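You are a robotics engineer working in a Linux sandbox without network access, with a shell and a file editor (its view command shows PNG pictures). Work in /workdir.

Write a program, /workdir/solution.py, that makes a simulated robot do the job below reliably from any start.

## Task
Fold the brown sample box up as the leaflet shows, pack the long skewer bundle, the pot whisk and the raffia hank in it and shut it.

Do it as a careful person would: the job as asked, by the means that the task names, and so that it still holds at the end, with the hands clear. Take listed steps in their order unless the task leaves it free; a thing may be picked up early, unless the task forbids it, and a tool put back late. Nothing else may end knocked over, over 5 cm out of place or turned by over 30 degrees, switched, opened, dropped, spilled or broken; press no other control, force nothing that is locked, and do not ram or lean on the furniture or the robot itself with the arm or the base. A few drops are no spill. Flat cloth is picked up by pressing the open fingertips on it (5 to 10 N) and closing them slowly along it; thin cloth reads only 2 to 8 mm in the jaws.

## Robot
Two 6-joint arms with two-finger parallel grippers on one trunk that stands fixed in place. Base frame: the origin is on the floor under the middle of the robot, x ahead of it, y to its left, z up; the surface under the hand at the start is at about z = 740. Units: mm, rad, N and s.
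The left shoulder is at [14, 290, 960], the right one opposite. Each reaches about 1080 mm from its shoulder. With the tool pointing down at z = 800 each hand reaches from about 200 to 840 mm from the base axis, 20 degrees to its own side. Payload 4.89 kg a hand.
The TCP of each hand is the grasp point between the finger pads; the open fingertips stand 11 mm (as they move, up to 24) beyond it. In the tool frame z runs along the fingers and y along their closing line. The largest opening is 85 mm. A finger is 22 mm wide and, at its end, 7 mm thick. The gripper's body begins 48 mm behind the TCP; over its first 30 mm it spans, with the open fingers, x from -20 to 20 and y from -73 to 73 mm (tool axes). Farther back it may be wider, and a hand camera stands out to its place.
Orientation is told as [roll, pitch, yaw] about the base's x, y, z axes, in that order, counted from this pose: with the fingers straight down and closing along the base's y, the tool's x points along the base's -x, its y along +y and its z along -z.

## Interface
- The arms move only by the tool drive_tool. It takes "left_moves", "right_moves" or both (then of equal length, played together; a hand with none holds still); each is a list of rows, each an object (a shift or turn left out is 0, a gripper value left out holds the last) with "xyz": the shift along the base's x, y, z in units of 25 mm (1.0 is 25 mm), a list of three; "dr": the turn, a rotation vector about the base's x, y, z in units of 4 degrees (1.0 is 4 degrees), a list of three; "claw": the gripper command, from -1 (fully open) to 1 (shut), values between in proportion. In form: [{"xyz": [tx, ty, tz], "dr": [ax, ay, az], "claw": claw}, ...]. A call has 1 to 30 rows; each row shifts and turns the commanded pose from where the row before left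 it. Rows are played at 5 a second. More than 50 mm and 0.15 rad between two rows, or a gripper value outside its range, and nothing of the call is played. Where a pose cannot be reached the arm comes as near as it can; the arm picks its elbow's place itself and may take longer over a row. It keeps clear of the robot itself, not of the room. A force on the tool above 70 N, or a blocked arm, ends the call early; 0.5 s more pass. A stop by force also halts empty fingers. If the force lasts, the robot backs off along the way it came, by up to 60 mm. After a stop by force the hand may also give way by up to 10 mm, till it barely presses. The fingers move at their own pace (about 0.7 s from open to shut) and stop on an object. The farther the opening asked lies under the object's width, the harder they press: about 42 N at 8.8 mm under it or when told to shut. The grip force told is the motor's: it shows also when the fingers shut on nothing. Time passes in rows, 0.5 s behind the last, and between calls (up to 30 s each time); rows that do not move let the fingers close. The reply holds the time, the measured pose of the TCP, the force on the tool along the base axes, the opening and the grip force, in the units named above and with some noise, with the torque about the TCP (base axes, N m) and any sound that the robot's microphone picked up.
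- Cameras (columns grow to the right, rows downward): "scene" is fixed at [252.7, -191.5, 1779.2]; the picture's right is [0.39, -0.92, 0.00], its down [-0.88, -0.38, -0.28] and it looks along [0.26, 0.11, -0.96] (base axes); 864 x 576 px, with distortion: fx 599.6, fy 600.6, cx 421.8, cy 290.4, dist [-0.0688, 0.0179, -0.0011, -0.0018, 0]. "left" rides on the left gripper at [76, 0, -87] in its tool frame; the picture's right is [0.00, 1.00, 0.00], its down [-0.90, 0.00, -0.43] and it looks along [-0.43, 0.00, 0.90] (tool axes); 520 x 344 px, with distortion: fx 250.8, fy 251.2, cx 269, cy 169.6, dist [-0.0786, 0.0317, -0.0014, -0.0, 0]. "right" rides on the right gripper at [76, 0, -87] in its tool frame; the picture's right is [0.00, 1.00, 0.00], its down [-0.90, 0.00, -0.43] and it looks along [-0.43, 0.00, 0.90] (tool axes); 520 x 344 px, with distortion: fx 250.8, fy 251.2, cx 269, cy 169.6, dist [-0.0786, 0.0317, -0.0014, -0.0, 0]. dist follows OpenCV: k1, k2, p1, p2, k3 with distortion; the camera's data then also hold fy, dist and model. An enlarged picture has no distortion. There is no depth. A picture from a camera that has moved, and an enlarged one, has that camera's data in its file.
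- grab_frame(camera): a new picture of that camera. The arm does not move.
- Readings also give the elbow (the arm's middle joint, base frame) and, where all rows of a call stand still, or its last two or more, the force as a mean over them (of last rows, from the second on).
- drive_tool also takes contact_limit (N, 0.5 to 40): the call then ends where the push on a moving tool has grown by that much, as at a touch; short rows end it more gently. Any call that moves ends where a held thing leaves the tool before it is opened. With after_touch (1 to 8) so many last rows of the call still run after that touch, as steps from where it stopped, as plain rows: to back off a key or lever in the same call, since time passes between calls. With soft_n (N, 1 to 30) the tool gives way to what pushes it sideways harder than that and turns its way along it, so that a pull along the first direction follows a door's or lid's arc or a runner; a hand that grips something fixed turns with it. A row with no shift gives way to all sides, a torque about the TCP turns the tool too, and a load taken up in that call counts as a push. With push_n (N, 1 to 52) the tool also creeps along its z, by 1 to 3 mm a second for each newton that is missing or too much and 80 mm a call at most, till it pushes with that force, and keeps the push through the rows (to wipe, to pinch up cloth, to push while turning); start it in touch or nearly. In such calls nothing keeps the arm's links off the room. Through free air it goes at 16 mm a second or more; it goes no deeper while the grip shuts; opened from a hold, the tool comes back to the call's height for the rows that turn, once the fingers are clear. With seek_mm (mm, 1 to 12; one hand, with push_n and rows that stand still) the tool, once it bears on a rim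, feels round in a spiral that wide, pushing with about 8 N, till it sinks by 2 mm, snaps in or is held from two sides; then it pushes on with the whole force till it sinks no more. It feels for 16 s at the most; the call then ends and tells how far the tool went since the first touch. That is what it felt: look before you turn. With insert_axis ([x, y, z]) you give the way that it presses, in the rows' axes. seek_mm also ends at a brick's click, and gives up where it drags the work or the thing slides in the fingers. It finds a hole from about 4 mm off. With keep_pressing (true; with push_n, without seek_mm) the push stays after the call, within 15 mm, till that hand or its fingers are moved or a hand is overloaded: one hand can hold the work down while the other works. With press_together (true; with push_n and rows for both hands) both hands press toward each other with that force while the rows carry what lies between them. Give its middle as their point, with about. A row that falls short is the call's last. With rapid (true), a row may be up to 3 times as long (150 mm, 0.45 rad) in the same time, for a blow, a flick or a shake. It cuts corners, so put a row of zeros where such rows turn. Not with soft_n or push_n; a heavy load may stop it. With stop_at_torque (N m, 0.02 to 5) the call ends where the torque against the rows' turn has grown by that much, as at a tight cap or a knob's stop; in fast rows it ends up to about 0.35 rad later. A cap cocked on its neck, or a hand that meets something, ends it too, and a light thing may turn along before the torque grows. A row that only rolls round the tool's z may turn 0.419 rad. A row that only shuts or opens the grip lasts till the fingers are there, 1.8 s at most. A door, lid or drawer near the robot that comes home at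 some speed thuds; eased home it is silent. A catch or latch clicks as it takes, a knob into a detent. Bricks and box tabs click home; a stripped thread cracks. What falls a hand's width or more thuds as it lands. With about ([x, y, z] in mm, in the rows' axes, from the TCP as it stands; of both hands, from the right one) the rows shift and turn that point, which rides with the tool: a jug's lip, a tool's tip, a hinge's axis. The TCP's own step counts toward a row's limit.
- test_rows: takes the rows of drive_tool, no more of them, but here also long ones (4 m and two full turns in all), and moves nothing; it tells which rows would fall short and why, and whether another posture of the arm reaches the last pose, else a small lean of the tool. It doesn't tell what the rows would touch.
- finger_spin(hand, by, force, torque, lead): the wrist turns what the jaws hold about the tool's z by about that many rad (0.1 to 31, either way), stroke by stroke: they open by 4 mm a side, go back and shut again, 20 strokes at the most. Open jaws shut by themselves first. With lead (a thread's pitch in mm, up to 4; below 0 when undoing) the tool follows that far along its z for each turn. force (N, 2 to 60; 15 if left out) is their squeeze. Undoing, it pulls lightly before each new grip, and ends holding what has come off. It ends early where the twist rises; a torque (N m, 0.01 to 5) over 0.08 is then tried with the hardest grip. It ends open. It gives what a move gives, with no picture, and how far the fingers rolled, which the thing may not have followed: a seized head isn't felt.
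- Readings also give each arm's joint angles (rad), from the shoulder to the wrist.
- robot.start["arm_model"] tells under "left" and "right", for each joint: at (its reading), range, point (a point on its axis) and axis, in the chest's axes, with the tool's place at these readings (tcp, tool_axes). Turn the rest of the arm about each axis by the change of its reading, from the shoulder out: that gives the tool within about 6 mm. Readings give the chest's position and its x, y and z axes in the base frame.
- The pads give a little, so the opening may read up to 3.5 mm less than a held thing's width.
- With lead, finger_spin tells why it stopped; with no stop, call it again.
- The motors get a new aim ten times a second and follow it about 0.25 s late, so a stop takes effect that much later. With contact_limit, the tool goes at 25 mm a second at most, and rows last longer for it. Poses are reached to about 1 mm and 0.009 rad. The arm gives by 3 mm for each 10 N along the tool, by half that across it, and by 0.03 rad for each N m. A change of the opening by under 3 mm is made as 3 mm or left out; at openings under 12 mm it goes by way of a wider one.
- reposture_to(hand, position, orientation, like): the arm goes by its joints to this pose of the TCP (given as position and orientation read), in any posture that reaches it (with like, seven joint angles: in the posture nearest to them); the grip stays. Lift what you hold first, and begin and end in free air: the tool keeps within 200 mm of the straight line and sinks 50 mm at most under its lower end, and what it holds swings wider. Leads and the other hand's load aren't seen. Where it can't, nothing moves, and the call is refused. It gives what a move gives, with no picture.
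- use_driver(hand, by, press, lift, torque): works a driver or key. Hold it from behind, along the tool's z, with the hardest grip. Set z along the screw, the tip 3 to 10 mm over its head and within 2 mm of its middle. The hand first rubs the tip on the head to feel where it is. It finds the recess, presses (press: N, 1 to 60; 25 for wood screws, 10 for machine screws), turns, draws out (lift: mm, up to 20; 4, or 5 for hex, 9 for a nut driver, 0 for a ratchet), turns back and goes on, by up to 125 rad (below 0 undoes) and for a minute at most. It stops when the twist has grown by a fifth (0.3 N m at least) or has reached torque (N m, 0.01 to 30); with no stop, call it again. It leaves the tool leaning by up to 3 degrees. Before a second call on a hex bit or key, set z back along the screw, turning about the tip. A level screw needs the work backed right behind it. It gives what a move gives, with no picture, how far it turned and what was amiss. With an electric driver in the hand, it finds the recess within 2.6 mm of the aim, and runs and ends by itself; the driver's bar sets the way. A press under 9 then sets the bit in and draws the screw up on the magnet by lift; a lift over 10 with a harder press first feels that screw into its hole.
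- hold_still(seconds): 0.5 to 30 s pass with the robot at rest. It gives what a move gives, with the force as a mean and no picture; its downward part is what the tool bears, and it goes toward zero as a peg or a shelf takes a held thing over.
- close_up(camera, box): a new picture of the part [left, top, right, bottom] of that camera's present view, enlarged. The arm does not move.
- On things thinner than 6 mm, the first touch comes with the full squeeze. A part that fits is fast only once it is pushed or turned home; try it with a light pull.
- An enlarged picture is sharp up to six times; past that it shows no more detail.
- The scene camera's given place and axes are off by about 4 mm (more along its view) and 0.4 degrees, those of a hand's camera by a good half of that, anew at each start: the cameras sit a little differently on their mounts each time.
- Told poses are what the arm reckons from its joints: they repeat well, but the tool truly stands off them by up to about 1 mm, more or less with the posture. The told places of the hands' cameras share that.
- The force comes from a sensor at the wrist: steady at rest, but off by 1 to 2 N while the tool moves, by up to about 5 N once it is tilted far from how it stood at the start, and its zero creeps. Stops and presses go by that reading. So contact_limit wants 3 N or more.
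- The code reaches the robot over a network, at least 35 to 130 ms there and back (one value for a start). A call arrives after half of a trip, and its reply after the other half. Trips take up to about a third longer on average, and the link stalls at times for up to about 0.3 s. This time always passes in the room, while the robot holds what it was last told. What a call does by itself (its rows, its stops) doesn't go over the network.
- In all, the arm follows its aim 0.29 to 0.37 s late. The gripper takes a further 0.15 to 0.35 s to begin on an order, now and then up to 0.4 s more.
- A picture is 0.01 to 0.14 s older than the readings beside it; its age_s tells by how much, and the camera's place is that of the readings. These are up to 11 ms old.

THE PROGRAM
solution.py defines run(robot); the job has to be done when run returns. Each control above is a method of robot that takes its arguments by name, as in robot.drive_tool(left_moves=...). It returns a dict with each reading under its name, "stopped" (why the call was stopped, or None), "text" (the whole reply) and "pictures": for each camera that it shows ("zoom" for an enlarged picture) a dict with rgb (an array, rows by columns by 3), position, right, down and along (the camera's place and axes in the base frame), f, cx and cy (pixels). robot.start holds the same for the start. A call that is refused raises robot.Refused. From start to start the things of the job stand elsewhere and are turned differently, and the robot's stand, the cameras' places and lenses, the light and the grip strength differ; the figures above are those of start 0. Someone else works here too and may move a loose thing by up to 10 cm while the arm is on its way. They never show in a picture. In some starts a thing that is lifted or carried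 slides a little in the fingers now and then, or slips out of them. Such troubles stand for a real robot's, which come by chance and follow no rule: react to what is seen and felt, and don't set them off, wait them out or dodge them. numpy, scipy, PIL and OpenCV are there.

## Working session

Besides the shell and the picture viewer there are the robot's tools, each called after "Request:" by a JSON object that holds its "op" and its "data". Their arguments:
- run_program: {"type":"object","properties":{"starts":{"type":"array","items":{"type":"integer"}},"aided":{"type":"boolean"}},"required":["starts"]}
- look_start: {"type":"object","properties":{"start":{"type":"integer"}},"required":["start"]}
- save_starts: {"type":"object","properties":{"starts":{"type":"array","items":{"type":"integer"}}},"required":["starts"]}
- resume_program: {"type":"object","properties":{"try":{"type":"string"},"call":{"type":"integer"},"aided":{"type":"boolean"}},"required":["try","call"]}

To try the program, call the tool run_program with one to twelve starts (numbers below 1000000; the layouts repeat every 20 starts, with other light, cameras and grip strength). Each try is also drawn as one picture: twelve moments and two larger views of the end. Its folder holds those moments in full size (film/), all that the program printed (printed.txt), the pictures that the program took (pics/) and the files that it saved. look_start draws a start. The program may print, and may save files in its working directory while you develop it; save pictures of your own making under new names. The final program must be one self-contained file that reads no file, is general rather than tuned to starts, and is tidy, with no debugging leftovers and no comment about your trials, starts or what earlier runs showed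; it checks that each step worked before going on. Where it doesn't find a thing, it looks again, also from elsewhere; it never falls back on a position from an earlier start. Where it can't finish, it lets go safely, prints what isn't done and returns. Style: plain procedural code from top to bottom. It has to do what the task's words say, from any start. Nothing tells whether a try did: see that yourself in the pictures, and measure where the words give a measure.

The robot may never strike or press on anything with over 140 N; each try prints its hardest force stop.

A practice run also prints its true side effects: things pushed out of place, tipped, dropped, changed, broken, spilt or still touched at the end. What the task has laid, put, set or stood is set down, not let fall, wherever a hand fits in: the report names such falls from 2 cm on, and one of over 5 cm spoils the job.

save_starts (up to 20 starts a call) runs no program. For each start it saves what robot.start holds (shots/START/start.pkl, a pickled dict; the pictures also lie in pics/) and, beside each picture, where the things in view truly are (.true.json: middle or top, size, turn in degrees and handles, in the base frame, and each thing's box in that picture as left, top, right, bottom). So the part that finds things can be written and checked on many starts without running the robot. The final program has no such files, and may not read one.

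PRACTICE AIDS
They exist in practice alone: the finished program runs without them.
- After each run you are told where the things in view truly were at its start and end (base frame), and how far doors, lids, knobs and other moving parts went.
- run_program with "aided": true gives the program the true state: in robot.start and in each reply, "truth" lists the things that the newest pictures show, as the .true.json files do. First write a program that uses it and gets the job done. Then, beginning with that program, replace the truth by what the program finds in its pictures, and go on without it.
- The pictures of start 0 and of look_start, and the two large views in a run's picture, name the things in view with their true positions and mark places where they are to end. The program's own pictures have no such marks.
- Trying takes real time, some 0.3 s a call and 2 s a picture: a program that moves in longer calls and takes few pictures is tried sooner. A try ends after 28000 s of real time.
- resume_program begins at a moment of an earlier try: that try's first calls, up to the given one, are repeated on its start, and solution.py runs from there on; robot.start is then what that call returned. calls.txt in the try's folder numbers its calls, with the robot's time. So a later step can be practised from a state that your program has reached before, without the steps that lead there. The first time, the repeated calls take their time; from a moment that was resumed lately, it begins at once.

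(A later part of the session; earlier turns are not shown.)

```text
truly, at the end (base frame, mm): brown sample box inside top [519.0, 147.0, 743.0], turned -4.0 degrees; brown sample box wall top middle [514.0, 79.0, 779.0], turned to 93.6 degrees (shut 90.0, open 0.0); brown sample box front wall middle [514.0, 76.0, 761.0], turned to 89.2 degrees (shut 90.0, open 0.0); brown sample box inner wall middle [514.0, 83.0, 761.0], turned to 85.3 degrees (shut 90.0, open 0.0); brown sample box lid flap middle [514.0, 87.0, 763.0], turned to 85.2 degrees (shut 90.0, open 0.0); brown sample box back wall middle [524.0, 215.0, 761.0], turned to 86.7 degrees (shut 90.0, open 0.0); brown sample box lid middle [519.0, 152.0, 779.0], turned to 94.0 degrees (shut 90.0, open 0.0); brown sample box left lid wing middle [412.0, 158.0, 765.0], turned to 90.5 degrees (shut 90.0, open 0.0); brown sample box left side middle [408.0, 153.0, 761.0], turned to 92.0 degrees (shut 90.0, open 0.0); goods tray middle [524.0, -296.0, 746.0], turned -83.0 degrees; brown sample box right side middle [629.0, 137.0, 761.0], turned to 92.0 degrees (shut 90.0, open 0.0); pink t-shirt middle [867.0, 351.0, 772.0], its own corners (two of the hem, then the upper outer ends) [[946.0, 356.0, 741.0], [874.0, 347.0, 741.0], [818.0, 449.0, 741.0], [922.0, 274.0, 741.0]], the middle of its top edge [783.0, 373.0, 745.0], 21% lying open; leaflet middle [884.0, 5.0, 873.0], turned -90.0 degrees
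truly, parts that move: brown sample box back wall turns from 90 (shut) to 0 (open) degrees: -0 at the start, -0.1 to 91 on the way, 86.7 at the end; brown sample box front wall turns from 90 (shut) to 0 (open) degrees: -0 at the start, -0 to 91.5 on the way, 89.2 at the end; brown sample box left side turns from 90 (shut) to 0 (open) degrees: 0 at the start, 0 to 161.5 on the way, 92 at the end; brown sample box left back ear turns from 90 (shut) to 0 (open) degrees: 0 at the start, -78.9 to 172 on the way, 89.4 at the end; brown sample box lid turns from 90 (shut) to 0 (open) degrees: 0 at the start, -0.4 to 95.1 on the way, 94 at the end; brown sample box right side turns from 90 (shut) to 0 (open) degrees: 0 at the start, 0 to 160.8 on the way, 92 at the end; brown sample box wall top turns from 90 (shut) to 0 (open) degrees: -0 at the start, -0 to 98.7 on the way, 93.6 at the end; brown sample box right back ear turns from 90 (shut) to 0 (open) degrees: 0 at the start, -78.9 to 172 on the way, 89.4 at the end
The box is folded, packed and shut.

start 179: the program ran to its end; ended at 935 s after 387 calls; force stops 0; side effects: none; picture: runs/064_start179/film.png
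truly, at the start (base frame, mm): brown sample box middle [543.0, 142.0, 741.0], turned -166.0 degrees; long skewer bundle middle [476.0, -301.0, 755.0], turned -102.0 degrees; brown sample box inside top [543.0, 140.0, 743.0], turned -166.0 degrees; pot whisk middle [534.0, -314.0, 753.0], turned -102.0 degrees; raffia hank middle [593.0, -325.0, 753.0], turned -102.0 degrees; goods tray middle [534.0, -313.0, 746.0], turned -102.0 degrees; brown sample box back wall middle [565.0, 56.0, 741.0], turned to -0.0 degrees (shut 90.0, open 0.0); brown sample box lid middle [585.0, -24.0, 741.0], turned to 0.0 degrees (shut 90.0, open 0.0); brown sample box right back ear middle [438.0, 25.0, 741.0], turned to 0.0 degrees (shut 90.0, open 0.0); brown sample box right side middle [416.0, 109.0, 741.0], turned to 0.0 degrees (shut 90.0, open 0.0); brown sample box left back ear middle [691.0, 89.0, 741.0], turned to 0.0 degrees (shut 90.0, open 0.0); brown sample box front wall middle [521.0, 227.0, 741.0], turned to -0.0 degrees (shut 90.0, open 0.0); brown sample box left side middle [669.0, 174.0, 741.0], turned to 0.0 degrees (shut 90.0, open 0.0); brown sample box wall top middle [515.0, 249.0, 741.0], turned to -0.0 degrees (shut 90.0, open 0.0); brown sample box right lid wing middle [469.0, -57.0, 741.0], turned to 0.0 degrees (shut 90.0, open 0.0); brown sample box left lid wing middle [703.0, 3.0, 741.0], turned to 0.0 degrees (shut 90.0, open 0.0)
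truly, at the end (base frame, mm): brown sample box middle [500.0, 161.0, 741.0], turned -3.0 degrees; brown sample box inside top [500.0, 162.0, 743.0], turned -3.0 degrees; brown sample box wall top middle [497.0, 95.0, 780.0], turned to 89.4 degrees (shut 90.0, open 0.0); brown sample box lid flap middle [497.0, 103.0, 768.0], turned to 86.8 degrees (shut 90.0, open 0.0); brown sample box front wall middle [496.0, 91.0, 761.0], turned to 89.2 degrees (shut 90.0, open 0.0); brown sample box back wall middle [504.0, 231.0, 761.0], turned to 86.5 degrees (shut 90.0, open 0.0); brown sample box lid middle [500.0, 168.0, 781.0], turned to 92.0 degrees (shut 90.0, open 0.0); brown sample box left lid wing middle [394.0, 171.0, 767.0], turned to 92.9 degrees (shut 90.0, open 0.0); brown sample box left side middle [389.0, 167.0, 761.0], turned to 90.2 degrees (shut 90.0, open 0.0); brown sample box right side middle [611.0, 155.0, 761.0], turned to 90.1 degrees (shut 90.0, open 0.0); goods tray middle [534.0, -313.0, 746.0], turned -102.0 degrees; pink t-shirt middle [817.0, 351.0, 772.0], its own corners (two of the hem, then the upper outer ends) [[896.0, 356.0, 741.0], [824.0, 347.0, 741.0], [768.0, 449.0, 741.0], [872.0, 274.0, 741.0]], the middle of its top edge [733.0, 373.0, 745.0], 21% lying open; leaflet middle [869.0, 9.0, 873.0], turned -88.0 degrees
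truly, parts that move: brown sample box back wall turns from 90 (shut) to 0 (open) degrees: -0 at the start, -0.1 to 91 on the way, 86.5 at the end; brown sample box lid turns from 90 (shut) to 0 (open) degrees: 0 at the start, -0.3 to 93 on the way, 92 at the end; brown sample box right back ear turns from 90 (shut) to 0 (open) degrees: 0 at the start, -77.9 to 172 on the way, 89.2 at the end; brown sample box right side turns from 90 (shut) to 0 (open) degrees: 0 at the start, 0 to 160.4 on the way, 90.1 at the end; brown sample box left back ear turns from 90 (shut) to 0 (open) degrees: 0 at the start, -78.9 to 172 on the way, 89.3 at the end; brown sample box front wall turns from 90 (shut) to 0 (open) degrees: -0 at the start, -0 to 90.8 on the way, 89.2 at the end; brown sample box left side turns from 90 (shut) to 0 (open) degrees: 0 at the start, 0 to 161.4 on the way, 90.2 at the end; brown sample box wall top turns from 90 (shut) to 0 (open) degrees: -0 at the start, -0 to 98.4 on the way, 89.4 at the end
The box is folded, packed and shut.

start 181: the program ran to its end; ended at 922 s after 365 calls; force stops 0; side effects: none; picture: runs/064_start181/film.png
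truly, at the start (base frame, mm): brown sample box middle [476.0, -7.0, 741.0], turned -102.0 degrees; long skewer bundle middle [530.0, -279.0, 755.0], turned -164.0 degrees; brown sample box inside top [478.0, -7.0, 743.0], turned -102.0 degrees; pot whisk middle [545.0, -337.0, 753.0], turned -164.0 degrees; raffia hank middle [564.0, -394.0, 753.0], turned -164.0 degrees; brown sample box back wall middle [563.0, -26.0, 741.0], turned to -0.0 degrees (shut 90.0, open 0.0); brown sample box lid middle [644.0, -43.0, 741.0], turned to 0.0 degrees (shut 90.0, open 0.0); brown sample box left back ear middle [589.0, 102.0, 741.0], turned to 0.0 degrees (shut 90.0, open 0.0); brown sample box left lid wing middle [672.0, 74.0, 741.0], turned to 0.0 degrees (shut 90.0, open 0.0); brown sample box lid flap middle [721.0, -60.0, 741.0], turned to 0.0 degrees (shut 90.0, open 0.0); brown sample box left side middle [504.0, 121.0, 741.0], turned to 0.0 degrees (shut 90.0, open 0.0); brown sample box right lid wing middle [620.0, -162.0, 741.0], turned to 0.0 degrees (shut 90.0, open 0.0); brown sample box right back ear middle [534.0, -153.0, 741.0], turned to 0.0 degrees (shut 90.0, open 0.0); brown sample box right side middle [449.0, -135.0, 741.0], turned to 0.0 degrees (shut 90.0, open 0.0); brown sample box front wall middle [390.0, 12.0, 741.0], turned to -0.0 degrees (shut 90.0, open 0.0); brown sample box left front ear middle [417.0, 139.0, 741.0], turned to 0.0 degrees (shut 90.0, open 0.0)
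truly, at the end (base frame, mm): brown sample box inside top [532.0, 141.0, 743.0], turned -4.0 degrees; brown sample box wall top middle [528.0, 73.0, 779.0], turned to 90.8 degrees (shut 90.0, open 0.0); brown sample box front wall middle [528.0, 70.0, 761.0], turned to 89.2 degrees (shut 90.0, open 0.0); brown sample box lid flap middle [528.0, 82.0, 765.0], turned to 86.1 degrees (shut 90.0, open 0.0); brown sample box inner wall middle [528.0, 77.0, 761.0], turned to 88.1 degrees (shut 90.0, open 0.0); brown sample box back wall middle [536.0, 209.0, 761.0], turned to 86.7 degrees (shut 90.0, open 0.0); brown sample box lid middle [532.0, 146.0, 780.0], turned to 93.0 degrees (shut 90.0, open 0.0); brown sample box left side middle [421.0, 146.0, 761.0], turned to 91.4 degrees (shut 90.0, open 0.0); brown sample box right side middle [643.0, 132.0, 761.0], turned to 90.0 degrees (shut 90.0, open 0.0); goods tray middle [547.0, -337.0, 746.0], turned -164.0 degrees; pink t-shirt middle [867.0, 301.0, 772.0], its own corners (two of the hem, then the upper outer ends) [[946.0, 306.0, 741.0], [874.0, 297.0, 741.0], [818.0, 399.0, 741.0], [922.0, 224.0, 741.0]], the middle of its top edge [783.0, 323.0, 745.0], 21% lying open; top frame middle [450.0, 670.0, 745.0], turned -90.0 degrees
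truly, parts that move: brown sample box back wall turns from 90 (shut) to 0 (open) degrees: -0 at the start, -0.1 to 91.2 on the way, 86.7 at the end; brown sample box lid turns from 90 (shut) to 0 (open) degrees: 0 at the start, 0 to 93.2 on the way, 93 at the end; brown sample box left back ear turns from 90 (shut) to 0 (open) degrees: 0 at the start, -78.9 to 172 on the way, 89.7 at the end; brown sample box left lid wing turns from 90 (shut) to 0 (open) degrees: 0 at the start, 0 to 167.2 on the way, 96.2 at the end; brown sample box lid flap turns from 90 (shut) to 0 (open) degrees: 0 at the start, 0 to 129.1 on the way, 86.1 at the end; brown sample box left side turns from 90 (shut) to 0 (open) degrees: 0 at the start, 0 to 161.3 on the way, 91.4 at the end; brown sample box right lid wing turns from 90 (shut) to 0 (open) degrees: 0 at the start, 0 to 163.7 on the way, 94.1 at the end; brown sample box right back ear turns from 90 (shut) to 0 (open) degrees: 0 at the start, -78.4 to 172 on the way, 89.5 at the end
The box is folded, packed and shut.

start 182: the program ran to its end; ended at 866 s after 356 calls; force stops 0; side effects: none; picture: runs/064_start182/film.png
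truly, at the start (base frame, mm): brown sample box middle [427.0, 82.0, 741.0], turned -92.0 degrees; long skewer bundle middle [542.0, -260.0, 755.0], turned 30.0 degrees; brown sample box inside top [428.0, 82.0, 743.0], turned -92.0 degrees; pot whisk middle [513.0, -207.0, 753.0], turned 30.0 degrees; raffia hank middle [482.0, -156.0, 753.0], turned 30.0 degrees; goods tray middle [512.0, -208.0, 746.0], turned 30.0 degrees; brown sample box lid middle [598.0, 76.0, 741.0], turned to 0.0 degrees (shut 90.0, open 0.0); brown sample box lid flap middle [676.0, 74.0, 741.0], turned to 0.0 degrees (shut 90.0, open 0.0); brown sample box back wall middle [515.0, 79.0, 741.0], turned to -0.0 degrees (shut 90.0, open 0.0); brown sample box left lid wing middle [605.0, 197.0, 741.0], turned to 0.0 degrees (shut 90.0, open 0.0); brown sample box left back ear middle [519.0, 210.0, 741.0], turned to 0.0 degrees (shut 90.0, open 0.0); leaflet middle [866.0, 78.0, 873.0], turned -92.0 degrees; brown sample box right lid wing middle [596.0, -45.0, 741.0], turned to 0.0 degrees (shut 90.0, open 0.0); brown sample box right back ear middle [510.0, -51.0, 741.0], turned to 0.0 degrees (shut 90.0, open 0.0); brown sample box right side middle [422.0, -48.0, 741.0], turned to 0.0 degrees (shut 90.0, open 0.0); brown sample box left side middle [431.0, 213.0, 741.0], turned to 0.0 degrees (shut 90.0, open 0.0)
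truly, at the end (base frame, mm): brown sample box middle [515.0, 162.0, 741.0], turned -3.0 degrees; brown sample box inside top [515.0, 164.0, 743.0], turned -3.0 degrees; brown sample box wall top middle [512.0, 96.0, 780.0], turned to 89.0 degrees (shut 90.0, open 0.0); brown sample box front wall middle [512.0, 93.0, 761.0], turned to 89.2 degrees (shut 90.0, open 0.0); brown sample box lid flap middle [512.0, 105.0, 765.0], turned to 85.9 degrees (shut 90.0, open 0.0); brown sample box back wall middle [518.0, 232.0, 761.0], turned to 86.7 degrees (shut 90.0, open 0.0); brown sample box inner wall middle [512.0, 100.0, 761.0], turned to 89.9 degrees (shut 90.0, open 0.0); goods tray middle [512.0, -208.0, 746.0], turned 30.0 degrees; brown sample box lid middle [515.0, 169.0, 780.0], turned to 93.2 degrees (shut 90.0, open 0.0); brown sample box left lid wing middle [409.0, 172.0, 766.0], turned to 94.6 degrees (shut 90.0, open 0.0); brown sample box left side middle [403.0, 168.0, 761.0], turned to 89.9 degrees (shut 90.0, open 0.0); brown sample box right side middle [626.0, 157.0, 761.0], turned to 90.9 degrees (shut 90.0, open 0.0); pink t-shirt middle [817.0, 401.0, 772.0], its own corners (two of the hem, then the upper outer ends) [[896.0, 406.0, 741.0], [824.0, 397.0, 741.0], [768.0, 499.0, 741.0], [872.0, 324.0, 741.0]], the middle of its top edge [733.0, 423.0, 745.0], 21% lying open; leaflet middle [866.0, 78.0, 873.0], turned -92.0 degrees
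truly, parts that move: brown sample box lid turns from 90 (shut) to 0 (open) degrees: 0 at the start, -0.2 to 93.3 on the way, 93.2 at the end; brown sample box lid flap turns from 90 (shut) to 0 (open) degrees: 0 at the start, 0 to 128.7 on the way, 85.9 at the end; brown sample box back wall turns from 90 (shut) to 0 (open) degrees: -0 at the start, -0.1 to 90.9 on the way, 86.7 at the end; brown sample box left lid wing turns from 90 (shut) to 0 (open) degrees: 0 at the start, 0 to 165 on the way, 94.6 at the end; brown sample box left back ear turns from 90 (shut) to 0 (open) degrees: 0 at the start, -78.9 to 172 on the way, 89.2 at the end; brown sample box right lid wing turns from 90 (shut) to 0 (open) degrees: 0 at the start, 0 to 167 on the way, 96.1 at the end; brown sample box right back ear turns from 90 (shut) to 0 (open) degrees: 0 at the start, -78.9 to 172 on the way, 89.3 at the end; brown sample box right side turns from 90 (shut) to 0 (open) degrees: 0 at the start, 0 to 160.8 on the way, 90.9 at the end
The box is folded, packed and shut.

start 186: the program ran to its end; ended at 296 s after 129 calls; force stops 0; side effects: none; picture: runs/064_start186/film.png
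truly, at the start (base frame, mm): brown sample box middle [468.0, 125.0, 741.0], turned -96.0 degrees; long skewer bundle middle [491.0, -149.0, 755.0], turned 162.0 degrees; brown sample box inside top [470.0, 125.0, 743.0], turned -96.0 degrees; pot whisk middle [471.0, -206.0, 753.0], turned 162.0 degrees; raffia hank middle [454.0, -264.0, 753.0], turned 162.0 degrees; napkin middle [845.0, -300.0, 767.0], its own corners [[844.0, -337.0, 740.0], [894.0, -298.0, 741.0], [812.0, -174.0, 749.0], [744.0, -282.0, 740.0]], 22% lying open; brown sample box back wall middle [556.0, 116.0, 741.0], turned to -0.0 degrees (shut 90.0, open 0.0); brown sample box left back ear middle [568.0, 246.0, 741.0], turned to 0.0 degrees (shut 90.0, open 0.0); brown sample box left side middle [481.0, 255.0, 741.0], turned to 0.0 degrees (shut 90.0, open 0.0); brown sample box lid middle [639.0, 108.0, 741.0], turned to 0.0 degrees (shut 90.0, open 0.0); brown sample box left lid wing middle [653.0, 228.0, 741.0], turned to 0.0 degrees (shut 90.0, open 0.0); brown sample box front wall middle [380.0, 134.0, 741.0], turned to -0.0 degrees (shut 90.0, open 0.0); brown sample box left front ear middle [392.0, 263.0, 741.0], turned to 0.0 degrees (shut 90.0, open 0.0); brown sample box right back ear middle [542.0, -13.0, 741.0], turned to 0.0 degrees (shut 90.0, open 0.0); brown sample box wall top middle [358.0, 136.0, 741.0], turned to -0.0 degrees (shut 90.0, open 0.0); brown sample box right side middle [455.0, -5.0, 741.0], turned to 0.0 degrees (shut 90.0, open 0.0)
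truly, at the end (base frame, mm): brown sample box middle [468.0, 125.0, 741.0], turned -96.0 degrees; long skewer bundle middle [491.0, -149.0, 755.0], turned 162.0 degrees; brown sample box inside top [470.0, 125.0, 743.0], turned -96.0 degrees; pot whisk middle [471.0, -206.0, 753.0], turned 162.0 degrees; raffia hank middle [454.0, -264.0, 753.0], turned 162.0 degrees
truly, parts that move: brown sample box back wall turns from 90 (shut) to 0 (open) degrees: -0 at the start, -0 to -0 on the way, -0 at the end; brown sample box left back ear turns from 90 (shut) to 0 (open) degrees: 0 at the start, 0 to 0 on the way, 0 at the end; brown sample box left side turns from 90 (shut) to 0 (open) degrees: 0 at the start, 0 to 0 on the way, 0 at the end; brown sample box lid turns from 90 (shut) to 0 (open) degrees: 0 at the start, 0 to 0 on the way, 0 at the end; brown sample box left lid wing turns from 90 (shut) to 0 (open) degrees: 0 at the start, 0 to 0 on the way, 0 at the end; brown sample box front wall turns from 90 (shut) to 0 (open) degrees: -0 at the start, -0 to -0 on the way, -0 at the end; brown sample box left front ear turns from 90 (shut) to 0 (open) degrees: 0 at the start, 0 to 0 on the way, 0 at the end; brown sample box right back ear turns from 90 (shut) to 0 (open) degrees: 0 at the start, 0 to 0 on the way, 0 at the end
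Could not lay the flat box square: the flat box cannot be found
Could not lay the flat box square: the flat box cannot be found
Could not lay the flat box square: the flat box cannot be found

start 187: the program ran to its end; ended at 917 s after 374 calls; force stops 0; side effects: none; picture: runs/064_start187/film.png
truly, at the start (base frame, mm): brown sample box middle [512.0, 115.0, 741.0], turned -91.0 degrees; long skewer bundle middle [465.0, -303.0, 755.0], turned -83.0 degrees; brown sample box inside top [514.0, 115.0, 743.0], turned -91.0 degrees; pot whisk middle [525.0, -297.0, 753.0], turned -83.0 degrees; raffia hank middle [584.0, -289.0, 753.0], turned -83.0 degrees; brown sample box back wall middle [600.0, 114.0, 741.0], turned to -0.0 degrees (shut 90.0, open 0.0); brown sample box front wall middle [424.0, 116.0, 741.0], turned to -0.0 degrees (shut 90.0, open 0.0); brown sample box right side middle [511.0, -16.0, 741.0], turned to 0.0 degrees (shut 90.0, open 0.0); brown sample box lid middle [683.0, 114.0, 741.0], turned to 0.0 degrees (shut 90.0, open 0.0); brown sample box right back ear middle [598.0, -16.0, 741.0], turned to 0.0 degrees (shut 90.0, open 0.0); brown sample box left side middle [513.0, 246.0, 741.0], turned to 0.0 degrees (shut 90.0, open 0.0); brown sample box left back ear middle [601.0, 245.0, 741.0], turned to 0.0 degrees (shut 90.0, open 0.0); brown sample box wall top middle [402.0, 116.0, 741.0], turned to -0.0 degrees (shut 90.0, open 0.0); goods tray middle [524.0, -296.0, 746.0], turned -83.0 degrees; brown sample box inner wall middle [380.0, 116.0, 741.0], turned to 0.0 degrees (shut 90.0, open 0.0); brown sample box right front ear middle [422.0, -14.0, 741.0], turned to 0.0 degrees (shut 90.0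, open 0.0)
truly, at the end (base frame, mm): brown sample box middle [502.0, 164.0, 741.0], turned -3.0 degrees; brown sample box inside top [502.0, 166.0, 743.0], turned -3.0 degrees; brown sample box wall top middle [498.0, 98.0, 779.0], turned to 92.3 degrees (shut 90.0, open 0.0); brown sample box front wall middle [498.0, 95.0, 761.0], turned to 89.2 degrees (shut 90.0, open 0.0); brown sample box lid flap middle [499.0, 107.0, 767.0], turned to 86.6 degrees (shut 90.0, open 0.0); brown sample box back wall middle [506.0, 234.0, 761.0], turned to 86.6 degrees (shut 90.0, open 0.0); brown sample box inner wall middle [499.0, 102.0, 761.0], turned to 86.6 degrees (shut 90.0, open 0.0); brown sample box lid middle [503.0, 171.0, 781.0], turned to 92.3 degrees (shut 90.0, open 0.0); brown sample box left side middle [391.0, 171.0, 761.0], turned to 90.5 degrees (shut 90.0, open 0.0); brown sample box right side middle [614.0, 158.0, 761.0], turned to 89.9 degrees (shut 90.0, open 0.0); goods tray middle [524.0, -296.0, 746.0], turned -83.0 degrees; pink t-shirt middle [867.0, 351.0, 772.0], its own corners (two of the hem, then the upper outer ends) [[946.0, 356.0, 741.0], [874.0, 347.0, 741.0], [818.0, 449.0, 741.0], [922.0, 274.0, 741.0]], the middle of its top edge [783.0, 373.0, 745.0], 21% lying open; top frame middle [450.0, 720.0, 745.0], turned -90.0 degrees
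truly, parts that move: brown sample box back wall turns from 90 (shut) to 0 (open) degrees: -0 at the start, -0.1 to 90.9 on the way, 86.6 at the end; brown sample box front wall turns from 90 (shut) to 0 (open) degrees: -0 at the start, -0 to 90.8 on the way, 89.2 at the end; brown sample box right side turns from 90 (shut) to 0 (open) degrees: 0 at the start, 0 to 160.5 on the way, 89.9 at the end; brown sample box lid turns from 90 (shut) to 0 (open) degrees: 0 at the start, -0.3 to 93.2 on the way, 92.3 at the end; brown sample box right back ear turns from 90 (shut) to 0 (open) degrees: 0 at the start, -78.4 to 172 on the way, 89.2 at the end; brown sample box left side turns from 90 (shut) to 0 (open) degrees: 0 at the start, 0 to 161.2 on the way, 90.5 at the end; brown sample box left back ear turns from 90 (shut) to 0 (open) degrees: 0 at the start, -78.9 to 172 on the way, 89.3 at the end; brown sample box wall top turns from 90 (shut) to 0 (open) degrees: -0 at the start, -0 to 98.6 on the way, 92.3 at the end
The box is folded, packed and shut.

start 191: the program ran to its end; ended at 888 s after 368 calls; force stops 0; side effects: none; picture: runs/064_start191/film.png
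truly, at the start (base frame, mm): brown sample box middle [421.0, 89.0, 741.0], turned -106.0 degrees; long skewer bundle middle [443.0, -369.0, 755.0], turned 42.0 degrees; brown sample box inside top [422.0, 89.0, 743.0], turned -106.0 degrees; pot whisk middle [403.0, -324.0, 753.0], turned 42.0 degrees; raffia hank middle [362.0, -280.0, 753.0], turned 42.0 degrees; brown sample box lid middle [586.0, 44.0, 741.0], turned to 0.0 degrees (shut 90.0, open 0.0); brown sample box back wall middle [506.0, 66.0, 741.0], turned to -0.0 degrees (shut 90.0, open 0.0); brown sample box right lid wing middle [556.0, -74.0, 741.0], turned to 0.0 degrees (shut 90.0, open 0.0); goods tray middle [402.0, -325.0, 746.0], turned 42.0 degrees; brown sample box lid flap middle [662.0, 22.0, 741.0], turned to 0.0 degrees (shut 90.0, open 0.0); leaflet middle [805.0, 0.0, 873.0], turned -93.0 degrees; brown sample box right back ear middle [470.0, -60.0, 741.0], turned to 0.0 degrees (shut 90.0, open 0.0); brown sample box left lid wing middle [621.0, 159.0, 741.0], turned to 0.0 degrees (shut 90.0, open 0.0); brown sample box left back ear middle [540.0, 192.0, 741.0], turned to 0.0 degrees (shut 90.0, open 0.0); brown sample box right side middle [386.0, -37.0, 741.0], turned to 0.0 degrees (shut 90.0, open 0.0); brown sample box left side middle [456.0, 215.0, 741.0], turned to 0.0 degrees (shut 90.0, open 0.0)
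truly, at the end (base frame, mm): brown sample box inside top [471.0, 159.0, 743.0], turned -3.0 degrees; brown sample box wall top middle [468.0, 91.0, 780.0], turned to 87.8 degrees (shut 90.0, open 0.0); brown sample box front wall middle [467.0, 88.0, 761.0], turned to 89.2 degrees (shut 90.0, open 0.0); brown sample box lid flap middle [468.0, 99.0, 765.0], turned to 85.9 degrees (shut 90.0, open 0.0); brown sample box inner wall middle [468.0, 95.0, 761.0], turned to 91.1 degrees (shut 90.0, open 0.0); brown sample box back wall middle [475.0, 227.0, 761.0], turned to 86.7 degrees (shut 90.0, open 0.0); brown sample box left back ear middle [385.0, 228.0, 760.0], turned to 89.3 degrees (shut 90.0, open 0.0); brown sample box lid middle [472.0, 164.0, 779.0], turned to 93.3 degrees (shut 90.0, open 0.0); brown sample box left lid wing middle [366.0, 167.0, 766.0], turned to 94.7 degrees (shut 90.0, open 0.0); brown sample box left side middle [360.0, 163.0, 761.0], turned to 90.5 degrees (shut 90.0, open 0.0); brown sample box right side middle [582.0, 151.0, 761.0], turned to 90.5 degrees (shut 90.0, open 0.0); pink t-shirt middle [767.0, 351.0, 772.0], its own corners (two of the hem, then the upper outer ends) [[846.0, 356.0, 741.0], [774.0, 347.0, 741.0], [718.0, 449.0, 741.0], [822.0, 274.0, 741.0]], the middle of its top edge [683.0, 373.0, 745.0], 21% lying open; goods tray middle [402.0, -325.0, 746.0], turned 42.0 degrees; leaflet middle [805.0, 0.0, 873.0], turned -93.0 degrees
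truly, parts that move: brown sample box lid turns from 90 (shut) to 0 (open) degrees: 0 at the start, -0.8 to 93.8 on the way, 93.3 at the end; brown sample box back wall turns from 90 (shut) to 0 (open) degrees: -0 at the start, -0.1 to 91 on the way, 86.7 at the end; brown sample box right lid wing turns from 90 (shut) to 0 (open) degrees: 0 at the start, 0 to 171.5 on the way, 98.5 at the end; brown sample box lid flap turns from 90 (shut) to 0 (open) degrees: 0 at the start, 0 to 134.1 on the way, 85.9 at the end; brown sample box right back ear turns from 90 (shut) to 0 (open) degrees: 0 at the start, -78.9 to 172 on the way, 89.3 at the end; brown sample box left lid wing turns from 90 (shut) to 0 (open) degrees: 0 at the start, 0 to 164.9 on the way, 94.7 at the end; brown sample box left back ear turns from 90 (shut) to 0 (open) degrees: 0 at the start, -78.9 to 172 on the way, 89.3 at the end; brown sample box right side turns from 90 (shut) to 0 (open) degrees: 0 at the start, 0 to 160.8 on the way, 90.5 at the end
The box is folded, packed and shut.

start 193: the program ran to its end; ended at 918 s after 369 calls; force stops 0; side effects: none; picture: runs/064_start193/film.png
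truly, at the start (base frame, mm): brown sample box middle [488.0, 108.0, 741.0], turned -85.0 degrees; long skewer bundle middle [549.0, -193.0, 755.0], turned 102.0 degrees; brown sample box inside top [490.0, 108.0, 743.0], turned -85.0 degrees; pot whisk middle [490.0, -205.0, 753.0], turned 102.0 degrees; raffia hank middle [431.0, -219.0, 753.0], turned 102.0 degrees; napkin middle [795.0, -300.0, 767.0], its own corners [[794.0, -336.0, 740.0], [844.0, -298.0, 741.0], [762.0, -173.0, 749.0], [694.0, -282.0, 740.0]], 22% lying open; brown sample box left back ear middle [563.0, 246.0, 741.0], turned to 0.0 degrees (shut 90.0, open 0.0); brown sample box left lid wing middle [650.0, 245.0, 741.0], turned to 0.0 degrees (shut 90.0, open 0.0); brown sample box back wall middle [576.0, 116.0, 741.0], turned to -0.0 degrees (shut 90.0, open 0.0); brown sample box lid middle [659.0, 124.0, 741.0], turned to 0.0 degrees (shut 90.0, open 0.0); brown sample box left side middle [476.0, 238.0, 741.0], turned to 0.0 degrees (shut 90.0, open 0.0); goods tray middle [490.0, -206.0, 746.0], turned 102.0 degrees; brown sample box lid flap middle [737.0, 131.0, 741.0], turned to 0.0 degrees (shut 90.0, open 0.0); leaflet middle [865.0, 65.0, 873.0], turned -88.0 degrees; brown sample box left front ear middle [387.0, 230.0, 741.0], turned to 0.0 degrees (shut 90.0, open 0.0); brown sample box right lid wing middle [672.0, 4.0, 741.0], turned to 0.0 degrees (shut 90.0, open 0.0)
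truly, at the end (base frame, mm): brown sample box middle [517.0, 148.0, 741.0], turned -4.0 degrees; brown sample box inside top [517.0, 150.0, 743.0], turned -4.0 degrees; brown sample box wall top middle [512.0, 82.0, 779.0], turned to 91.9 degrees (shut 90.0, open 0.0); brown sample box front wall middle [512.0, 79.0, 761.0], turned to 89.2 degrees (shut 90.0, open 0.0); brown sample box lid flap middle [513.0, 91.0, 765.0], turned to 85.9 degrees (shut 90.0, open 0.0); brown sample box inner wall middle [513.0, 86.0, 761.0], turned to 87.0 degrees (shut 90.0, open 0.0); brown sample box back wall middle [522.0, 218.0, 761.0], turned to 86.7 degrees (shut 90.0, open 0.0); goods tray middle [490.0, -206.0, 746.0], turned 102.0 degrees; brown sample box lid middle [518.0, 155.0, 780.0], turned to 93.2 degrees (shut 90.0, open 0.0); brown sample box left lid wing middle [411.0, 160.0, 766.0], turned to 92.8 degrees (shut 90.0, open 0.0); brown sample box left side middle [406.0, 156.0, 761.0], turned to 90.4 degrees (shut 90.0, open 0.0); brown sample box right side middle [628.0, 141.0, 761.0], turned to 90.7 degrees (shut 90.0, open 0.0); pink t-shirt middle [817.0, 401.0, 772.0], its own corners (two of the hem, then the upper outer ends) [[896.0, 406.0, 741.0], [824.0, 397.0, 741.0], [768.0, 499.0, 741.0], [872.0, 324.0, 741.0]], the middle of its top edge [733.0, 423.0, 745.0], 21% lying open; leaflet middle [865.0, 65.0, 873.0], turned -88.0 degrees
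truly, parts that move: brown sample box left back ear turns from 90 (shut) to 0 (open) degrees: 0 at the start, -78.9 to 172 on the way, 89.3 at the end; brown sample box left lid wing turns from 90 (shut) to 0 (open) degrees: 0 at the start, 0 to 161.5 on the way, 92.8 at the end; brown sample box back wall turns from 90 (shut) to 0 (open) degrees: -0 at the start, -0.1 to 91.1 on the way, 86.7 at the end; brown sample box lid turns from 90 (shut) to 0 (open) degrees: 0 at the start, -0.8 to 93.2 on the way, 93.2 at the end; brown sample box left side turns from 90 (shut) to 0 (open) degrees: 0 at the start, 0 to 161.2 on the way, 90.4 at the end; brown sample box lid flap turns from 90 (shut) to 0 (open) degrees: 0 at the start, 0 to 128.6 on the way, 85.9 at the end; brown sample box left front ear turns from 90 (shut) to 0 (open) degrees: 0 at the start, -78.9 to 172 on the way, 89.5 at the end; brown sample box right lid wing turns from 90 (shut) to 0 (open) degrees: 0 at the start, 0 to 164.4 on the way, 94.3 at the end
The box is folded, packed and shut.

start 194: the program ran to its end; ended at 902 s after 368 calls; force stops 0; side effects: none; picture: runs/064_start194/film.png
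truly, at the start (base frame, mm): brown sample box middle [413.0, 80.0, 741.0], turned -51.0 degrees; long skewer bundle middle [491.0, -248.0, 755.0], turned 135.0 degrees; brown sample box inside top [415.0, 81.0, 743.0], turned -51.0 degrees; pot whisk middle [448.0, -289.0, 753.0], turned 135.0 degrees; raffia hank middle [406.0, -332.0, 753.0], turned 135.0 degrees; leaflet middle [822.0, 60.0, 873.0], turned -89.0 degrees; goods tray middle [449.0, -290.0, 746.0], turned 135.0 degrees; brown sample box right lid wing middle [625.0, 94.0, 741.0], turned to 0.0 degrees (shut 90.0, open 0.0); brown sample box lid flap middle [608.0, 236.0, 741.0], turned to 0.0 degrees (shut 90.0, open 0.0); brown sample box lid middle [547.0, 187.0, 741.0], turned to 0.0 degrees (shut 90.0, open 0.0); brown sample box right back ear middle [563.0, 33.0, 741.0], turned to 0.0 degrees (shut 90.0, open 0.0); brown sample box back wall middle [482.0, 135.0, 741.0], turned to -0.0 degrees (shut 90.0, open 0.0); pink t-shirt middle [767.0, 401.0, 772.0], its own corners (two of the hem, then the upper outer ends) [[846.0, 406.0, 741.0], [774.0, 397.0, 741.0], [718.0, 499.0, 741.0], [822.0, 324.0, 741.0]], the middle of its top edge [683.0, 423.0, 745.0], 21% lying open; brown sample box left lid wing middle [473.0, 283.0, 741.0], turned to 0.0 degrees (shut 90.0, open 0.0); napkin middle [745.0, -300.0, 767.0], its own corners [[744.0, -337.0, 740.0], [794.0, -298.0, 741.0], [712.0, -173.0, 749.0], [644.0, -282.0, 740.0]], 22% lying open; brown sample box right side middle [495.0, -22.0, 741.0], turned to 0.0 degrees (shut 90.0, open 0.0)
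truly, at the end (base frame, mm): brown sample box middle [460.0, 161.0, 741.0], turned -4.0 degrees; brown sample box inside top [460.0, 163.0, 743.0], turned -4.0 degrees; brown sample box wall top middle [455.0, 96.0, 780.0], turned to 90.0 degrees (shut 90.0, open 0.0); brown sample box front wall middle [455.0, 92.0, 761.0], turned to 89.2 degrees (shut 90.0, open 0.0); brown sample box lid flap middle [456.0, 104.0, 767.0], turned to 86.6 degrees (shut 90.0, open 0.0); brown sample box back wall middle [464.0, 232.0, 761.0], turned to 86.6 degrees (shut 90.0, open 0.0); brown sample box lid middle [460.0, 169.0, 781.0], turned to 92.3 degrees (shut 90.0, open 0.0); brown sample box left side middle [348.0, 169.0, 761.0], turned to 90.1 degrees (shut 90.0, open 0.0); brown sample box right side middle [571.0, 154.0, 761.0], turned to 90.5 degrees (shut 90.0, open 0.0); goods tray middle [449.0, -290.0, 746.0], turned 135.0 degrees; pink t-shirt middle [767.0, 401.0, 772.0], its own corners (two of the hem, then the upper outer ends) [[846.0, 406.0, 741.0], [774.0, 397.0, 741.0], [718.0, 499.0, 741.0], [822.0, 324.0, 741.0]], the middle of its top edge [683.0, 423.0, 745.0], 21% lying open
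truly, parts that move: brown sample box right lid wing turns from 90 (shut) to 0 (open) degrees: 0 at the start, 0 to 164.8 on the way, 94.8 at the end; brown sample box lid flap turns from 90 (shut) to 0 (open) degrees: 0 at the start, 0 to 134.2 on the way, 86.6 at the end; brown sample box lid turns from 90 (shut) to 0 (open) degrees: 0 at the start, -0.5 to 93.2 on the way, 92.3 at the end; brown sample box right back ear turns from 90 (shut) to 0 (open) degrees: 0 at the start, -78.9 to 172 on the way, 89.3 at the end; brown sample box back wall turns from 90 (shut) to 0 (open) degrees: -0 at the start, -0.1 to 91 on the way, 86.6 at the end; brown sample box left lid wing turns from 90 (shut) to 0 (open) degrees: 0 at the start, 0 to 166.4 on the way, 95.7 at the end; brown sample box right side turns from 90 (shut) to 0 (open) degrees: 0 at the start, 0 to 160.7 on the way, 90.5 at the end; brown sample box left side turns from 90 (shut) to 0 (open) degrees: 0 at the start, 0 to 161.3 on the way, 90.1 at the end
The box is folded, packed and shut.

start 197: the program ran to its end; ended at 873 s after 359 calls; force stops 0; side effects: none; picture: runs/064_start197/film.png
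truly, at the start (base frame, mm): brown sample box middle [468.0, 42.0, 741.0], turned -95.0 degrees; long skewer bundle middle [510.0, -238.0, 755.0], turned -92.0 degrees; brown sample box inside top [470.0, 42.0, 743.0], turned -95.0 degrees; pot whisk middle [570.0, -241.0, 753.0], turned -92.0 degrees; raffia hank middle [630.0, -242.0, 753.0], turned -92.0 degrees; goods tray middle [570.0, -240.0, 746.0], turned -92.0 degrees; brown sample box left back ear middle [567.0, 164.0, 741.0], turned to 0.0 degrees (shut 90.0, open 0.0); brown sample box left side middle [480.0, 172.0, 741.0], turned to 0.0 degrees (shut 90.0, open 0.0); brown sample box back wall middle [556.0, 34.0, 741.0], turned to -0.0 degrees (shut 90.0, open 0.0); brown sample box left lid wing middle [652.0, 147.0, 741.0], turned to 0.0 degrees (shut 90.0, open 0.0); brown sample box lid middle [638.0, 26.0, 741.0], turned to -0.0 degrees (shut 90.0, open 0.0); brown sample box left front ear middle [391.0, 180.0, 741.0], turned to 0.0 degrees (shut 90.0, open 0.0); brown sample box front wall middle [380.0, 50.0, 741.0], turned to -0.0 degrees (shut 90.0, open 0.0); napkin middle [845.0, -300.0, 767.0], its own corners [[844.0, -336.0, 740.0], [894.0, -298.0, 741.0], [812.0, -173.0, 749.0], [744.0, -282.0, 740.0]], 22% lying open; brown sample box lid flap middle [717.0, 19.0, 741.0], turned to 0.0 degrees (shut 90.0, open 0.0); brown sample box wall top middle [358.0, 52.0, 741.0], turned to -0.0 degrees (shut 90.0, open 0.0)
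truly, at the end (base frame, mm): brown sample box inside top [521.0, 155.0, 743.0], turned -2.0 degrees; brown sample box wall top middle [518.0, 88.0, 779.0], turned to 93.7 degrees (shut 90.0, open 0.0); brown sample box front wall middle [518.0, 84.0, 761.0], turned to 89.2 degrees (shut 90.0, open 0.0); brown sample box lid flap middle [519.0, 96.0, 766.0], turned to 86.3 degrees (shut 90.0, open 0.0); brown sample box inner wall middle [519.0, 91.0, 761.0], turned to 85.2 degrees (shut 90.0, open 0.0); brown sample box back wall middle [524.0, 224.0, 761.0], turned to 86.6 degrees (shut 90.0, open 0.0); brown sample box lid middle [522.0, 161.0, 780.0], turned to 92.7 degrees (shut 90.0, open 0.0); goods tray middle [570.0, -240.0, 746.0], turned -92.0 degrees; brown sample box left side middle [410.0, 158.0, 761.0], turned to 90.1 degrees (shut 90.0, open 0.0); brown sample box right side middle [633.0, 149.0, 761.0], turned to 90.2 degrees (shut 90.0, open 0.0); pink t-shirt middle [867.0, 401.0, 772.0], its own corners (two of the hem, then the upper outer ends) [[946.0, 406.0, 741.0], [874.0, 397.0, 741.0], [818.0, 499.0, 741.0], [922.0, 324.0, 741.0]], the middle of its top edge [783.0, 423.0, 745.0], 21% lying open
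truly, parts that move: brown sample box left back ear turns from 90 (shut) to 0 (open) degrees: 0 at the start, -78.9 to 172 on the way, 89.2 at the end; brown sample box left side turns from 90 (shut) to 0 (open) degrees: 0 at the start, 0 to 161.2 on the way, 90.1 at the end; brown sample box back wall turns from 90 (shut) to 0 (open) degrees: -0 at the start, -0.1 to 90.9 on the way, 86.6 at the end; brown sample box left lid wing turns from 90 (shut) to 0 (open) degrees: 0 at the start, 0 to 169 on the way, 97.2 at the end; brown sample box lid turns from 90 (shut) to 0 (open) degrees: -0 at the start, -0 to 93.3 on the way, 92.7 at the end; brown sample box left front ear turns from 90 (shut) to 0 (open) degrees: 0 at the start, -78.9 to 172 on the way, 89.5 at the end; brown sample box front wall turns from 90 (shut) to 0 (open) degrees: -0 at the start, -0 to 90.7 on the way, 89.2 at the end; brown sample box lid flap turns from 90 (shut) to 0 (open) degrees: 0 at the start, 0 to 133.4 on the way, 86.3 at the end
The box is folded, packed and shut.
```

```bash
cd /workdir; grep calib runs/064_start186/log.txt | head; tail -8 runs/064_start175/log.txt; python3 - <<'E'
import glob
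from PIL import Image
fs = sorted(glob.glob('/workdir/runs/064_start186/pics/*.png'))[:11]
print([f.split('/')[-1] for f in fs])
fs = [f for f in fs if 'scene' not in f][:9]
M = Image.new('RGB', (1560, 1032))
for k, f in enumerate(fs): M.paste(Image.open(f), (k % 3 * 520, k // 3 * 344))
M.save('/workdir/v/m.png')
E
```

```text
  calib left [-1.2  0.   1.2  0.2  1.9  0. ] share 0.97 err -0.1,-0.6,0.5
  calib right [0. 0. 0. 0. 0. 0.] share 0.00 err 0.0,-3.0,0.0
  calib left [-1.2  0.   1.1  0.4  1.7  0.1] share 0.97 err -0.2,-0.8,0.4
  calib right [0. 0. 0. 0. 0. 0.] share 0.00 err 0.0,-3.0,0.0
  calib left [-0.5  0.1  1.4  0.4  1.3  0.3] share 0.95 err -0.2,-0.6,0.4
  calib right [0. 0. 0. 0. 0. 0.] share 0.00 err 0.0,-3.0,0.0
  calib left [-1.5  0.2  1.2  0.4  1.9 -0.1] share 0.97 err -0.1,-0.8,0.5
  calib right [0. 0. 0. 0. 0. 0.] share 0.00 err 0.0,-3.0,0.0
  calib left [-1.1  0.2  1.3  0.3  1.9  0.1] share 0.97 err -0.1,-0.5,0.5
  calib right [0. 0. 0. 0. 0. 0.] share 0.00 err 0.0,-3.0,0.0
  [235] LOCATE True 1.00 at 489.2,152.4,0.0 err -0.7,-13.6,0.0 NW=97(94)
[236] let_go:653 L(60.9,195.0,22.4) F(1,0,-2) w0.0/25N |d 0.7,13.6,-0.0 tilt38 
== checkpoint 8 call 236 t=618.9
SHOVE after step 8 [ 40. -60.   0.]
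[237] attempt:1347 L(-10.3,319.7,279.8) F(1,0,-1) w84.8 R(-10.8,-218.7,279.3) F(1,-0,-1) w84.8 |d 0.1,19.2,1.4 tilt38 
[238] drag_box:570 L(-5.1,185.8,15.5) F(0,0,-1) w0.0/20N |d 0.6,10.1,-0.1 tilt38 
[239] drag_box:571 L(-4.4,186.0,2.8) F(-3,0,13) w0.0/21N |d 0.6,10.1,-0.1 tilt38 
[240] drag_box:573 L(8.1,167.1,2.9) F(0,2,2) w0.0/21N |d 2.1,8.1,-0.0 tilt38  // stopped in row 5 (left hand): the force on the tool passed its limit at 70 N (the readings
['000_left.png', '000_right.png', '000_scene.png', '002_left.png', '003_right.png', '006_left.png', '008_left.png', '012_right.png', '015_right.png', '019_left.png', '020_right.png']
```

View /workdir/v/m.png

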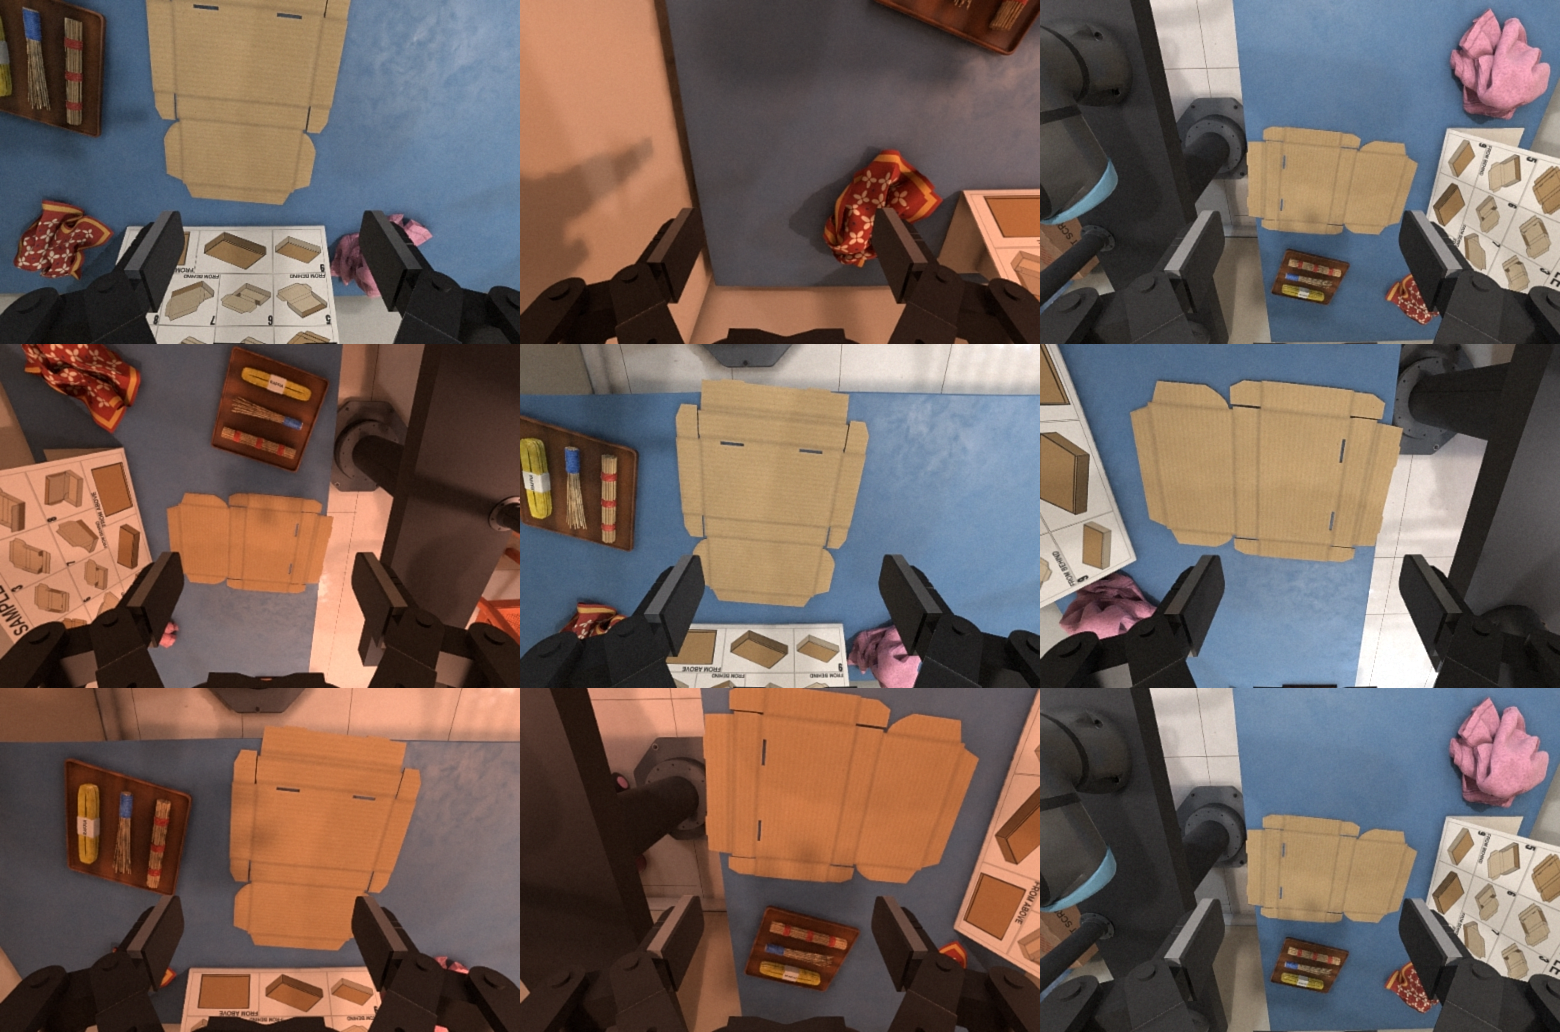

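Request:
{"op": "save_starts", "data": {"starts": [1000,1001,1002,1003,1004,1005,1006,1007,1008,1009,1010,1011,1012,1013,1014,1015,1016,1017,1018,1019]}}

```text
shots/1000: start.pkl, pics/000_scene.true.json, pics/000_right.true.json, pics/000_left.true.json
shots/1001: start.pkl, pics/000_scene.true.json, pics/000_right.true.json, pics/000_left.true.json
shots/1002: start.pkl, pics/000_scene.true.json, pics/000_right.true.json, pics/000_left.true.json
shots/1003: start.pkl, pics/000_scene.true.json, pics/000_right.true.json, pics/000_left.true.json
shots/1004: start.pkl, pics/000_scene.true.json, pics/000_right.true.json, pics/000_left.true.json
shots/1005: start.pkl, pics/000_scene.true.json, pics/000_right.true.json, pics/000_left.true.json
shots/1006: start.pkl, pics/000_scene.true.json, pics/000_right.true.json, pics/000_left.true.json
shots/1007: start.pkl, pics/000_scene.true.json, pics/000_right.true.json, pics/000_left.true.json
shots/1008: start.pkl, pics/000_scene.true.json, pics/000_right.true.json, pics/000_left.true.json
shots/1009: start.pkl, pics/000_scene.true.json, pics/000_right.true.json, pics/000_left.true.json
shots/1010: start.pkl, pics/000_scene.true.json, pics/000_right.true.json, pics/000_left.true.json
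shots/1011: start.pkl, pics/000_scene.true.json, pics/000_right.true.json, pics/000_left.true.json
shots/1012: start.pkl, pics/000_scene.true.json, pics/000_right.true.json, pics/000_left.true.json
shots/1013: start.pkl, pics/000_scene.true.json, pics/000_right.true.json, pics/000_left.true.json
shots/1014: start.pkl, pics/000_scene.true.json, pics/000_right.true.json, pics/000_left.true.json
shots/1015: start.pkl, pics/000_scene.true.json, pics/000_right.true.json, pics/000_left.true.json
shots/1016: start.pkl, pics/000_scene.true.json, pics/000_right.true.json, pics/000_left.true.json
shots/1017: start.pkl, pics/000_scene.true.json, pics/000_right.true.json, pics/000_left.true.json
shots/1018: start.pkl, pics/000_scene.true.json, pics/000_right.true.json, pics/000_left.true.json
shots/1019: start.pkl, pics/000_scene.true.json, pics/000_right.true.json, pics/000_left.true.json
```

```bash
cd /workdir; ls shots | wc -l; ls shots/1000 shots/1000/pics
```

```text
40
shots/1000:
pics
start.pkl

shots/1000/pics:
000_left.json
000_left.png
000_left.true.json
000_right.json
000_right.png
000_right.true.json
000_scene.json
000_scene.png
000_scene.true.json
```

Request:
{"op": "save_starts", "data": {"starts": [2000,2021,2042,2063,2084,2105,2126,2147,2168,2189,2210,2231,2252,2273,2294,2315,2336,2357,2378,2399]}}

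```text
shots/2000: start.pkl, pics/000_scene.true.json, pics/000_right.true.json, pics/000_left.true.json
shots/2021: start.pkl, pics/000_scene.true.json, pics/000_right.true.json, pics/000_left.true.json
shots/2042: start.pkl, pics/000_scene.true.json, pics/000_right.true.json, pics/000_left.true.json
shots/2063: start.pkl, pics/000_scene.true.json, pics/000_right.true.json, pics/000_left.true.json
shots/2084: start.pkl, pics/000_scene.true.json, pics/000_right.true.json, pics/000_left.true.json
shots/2105: start.pkl, pics/000_scene.true.json, pics/000_right.true.json, pics/000_left.true.json
shots/2126: start.pkl, pics/000_scene.true.json, pics/000_right.true.json, pics/000_left.true.json
shots/2147: start.pkl, pics/000_scene.true.json, pics/000_right.true.json, pics/000_left.true.json
shots/2168: start.pkl, pics/000_scene.true.json, pics/000_right.true.json, pics/000_left.true.json
shots/2189: start.pkl, pics/000_scene.true.json, pics/000_right.true.json, pics/000_left.true.json
shots/2210: start.pkl, pics/000_scene.true.json, pics/000_right.true.json, pics/000_left.true.json
shots/2231: start.pkl, pics/000_scene.true.json, pics/000_right.true.json, pics/000_left.true.json
shots/2252: start.pkl, pics/000_scene.true.json, pics/000_right.true.json, pics/000_left.true.json
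shots/2273: start.pkl, pics/000_scene.true.json, pics/000_right.true.json, pics/000_left.true.json
shots/2294: start.pkl, pics/000_scene.true.json, pics/000_right.true.json, pics/000_left.true.json
shots/2315: start.pkl, pics/000_scene.true.json, pics/000_right.true.json, pics/000_left.true.json
shots/2336: start.pkl, pics/000_scene.true.json, pics/000_right.true.json, pics/000_left.true.json
shots/2357: start.pkl, pics/000_scene.true.json, pics/000_right.true.json, pics/000_left.true.json
shots/2378: start.pkl, pics/000_scene.true.json, pics/000_right.true.json, pics/000_left.true.json
shots/2399: start.pkl, pics/000_scene.true.json, pics/000_right.true.json, pics/000_left.true.json
```

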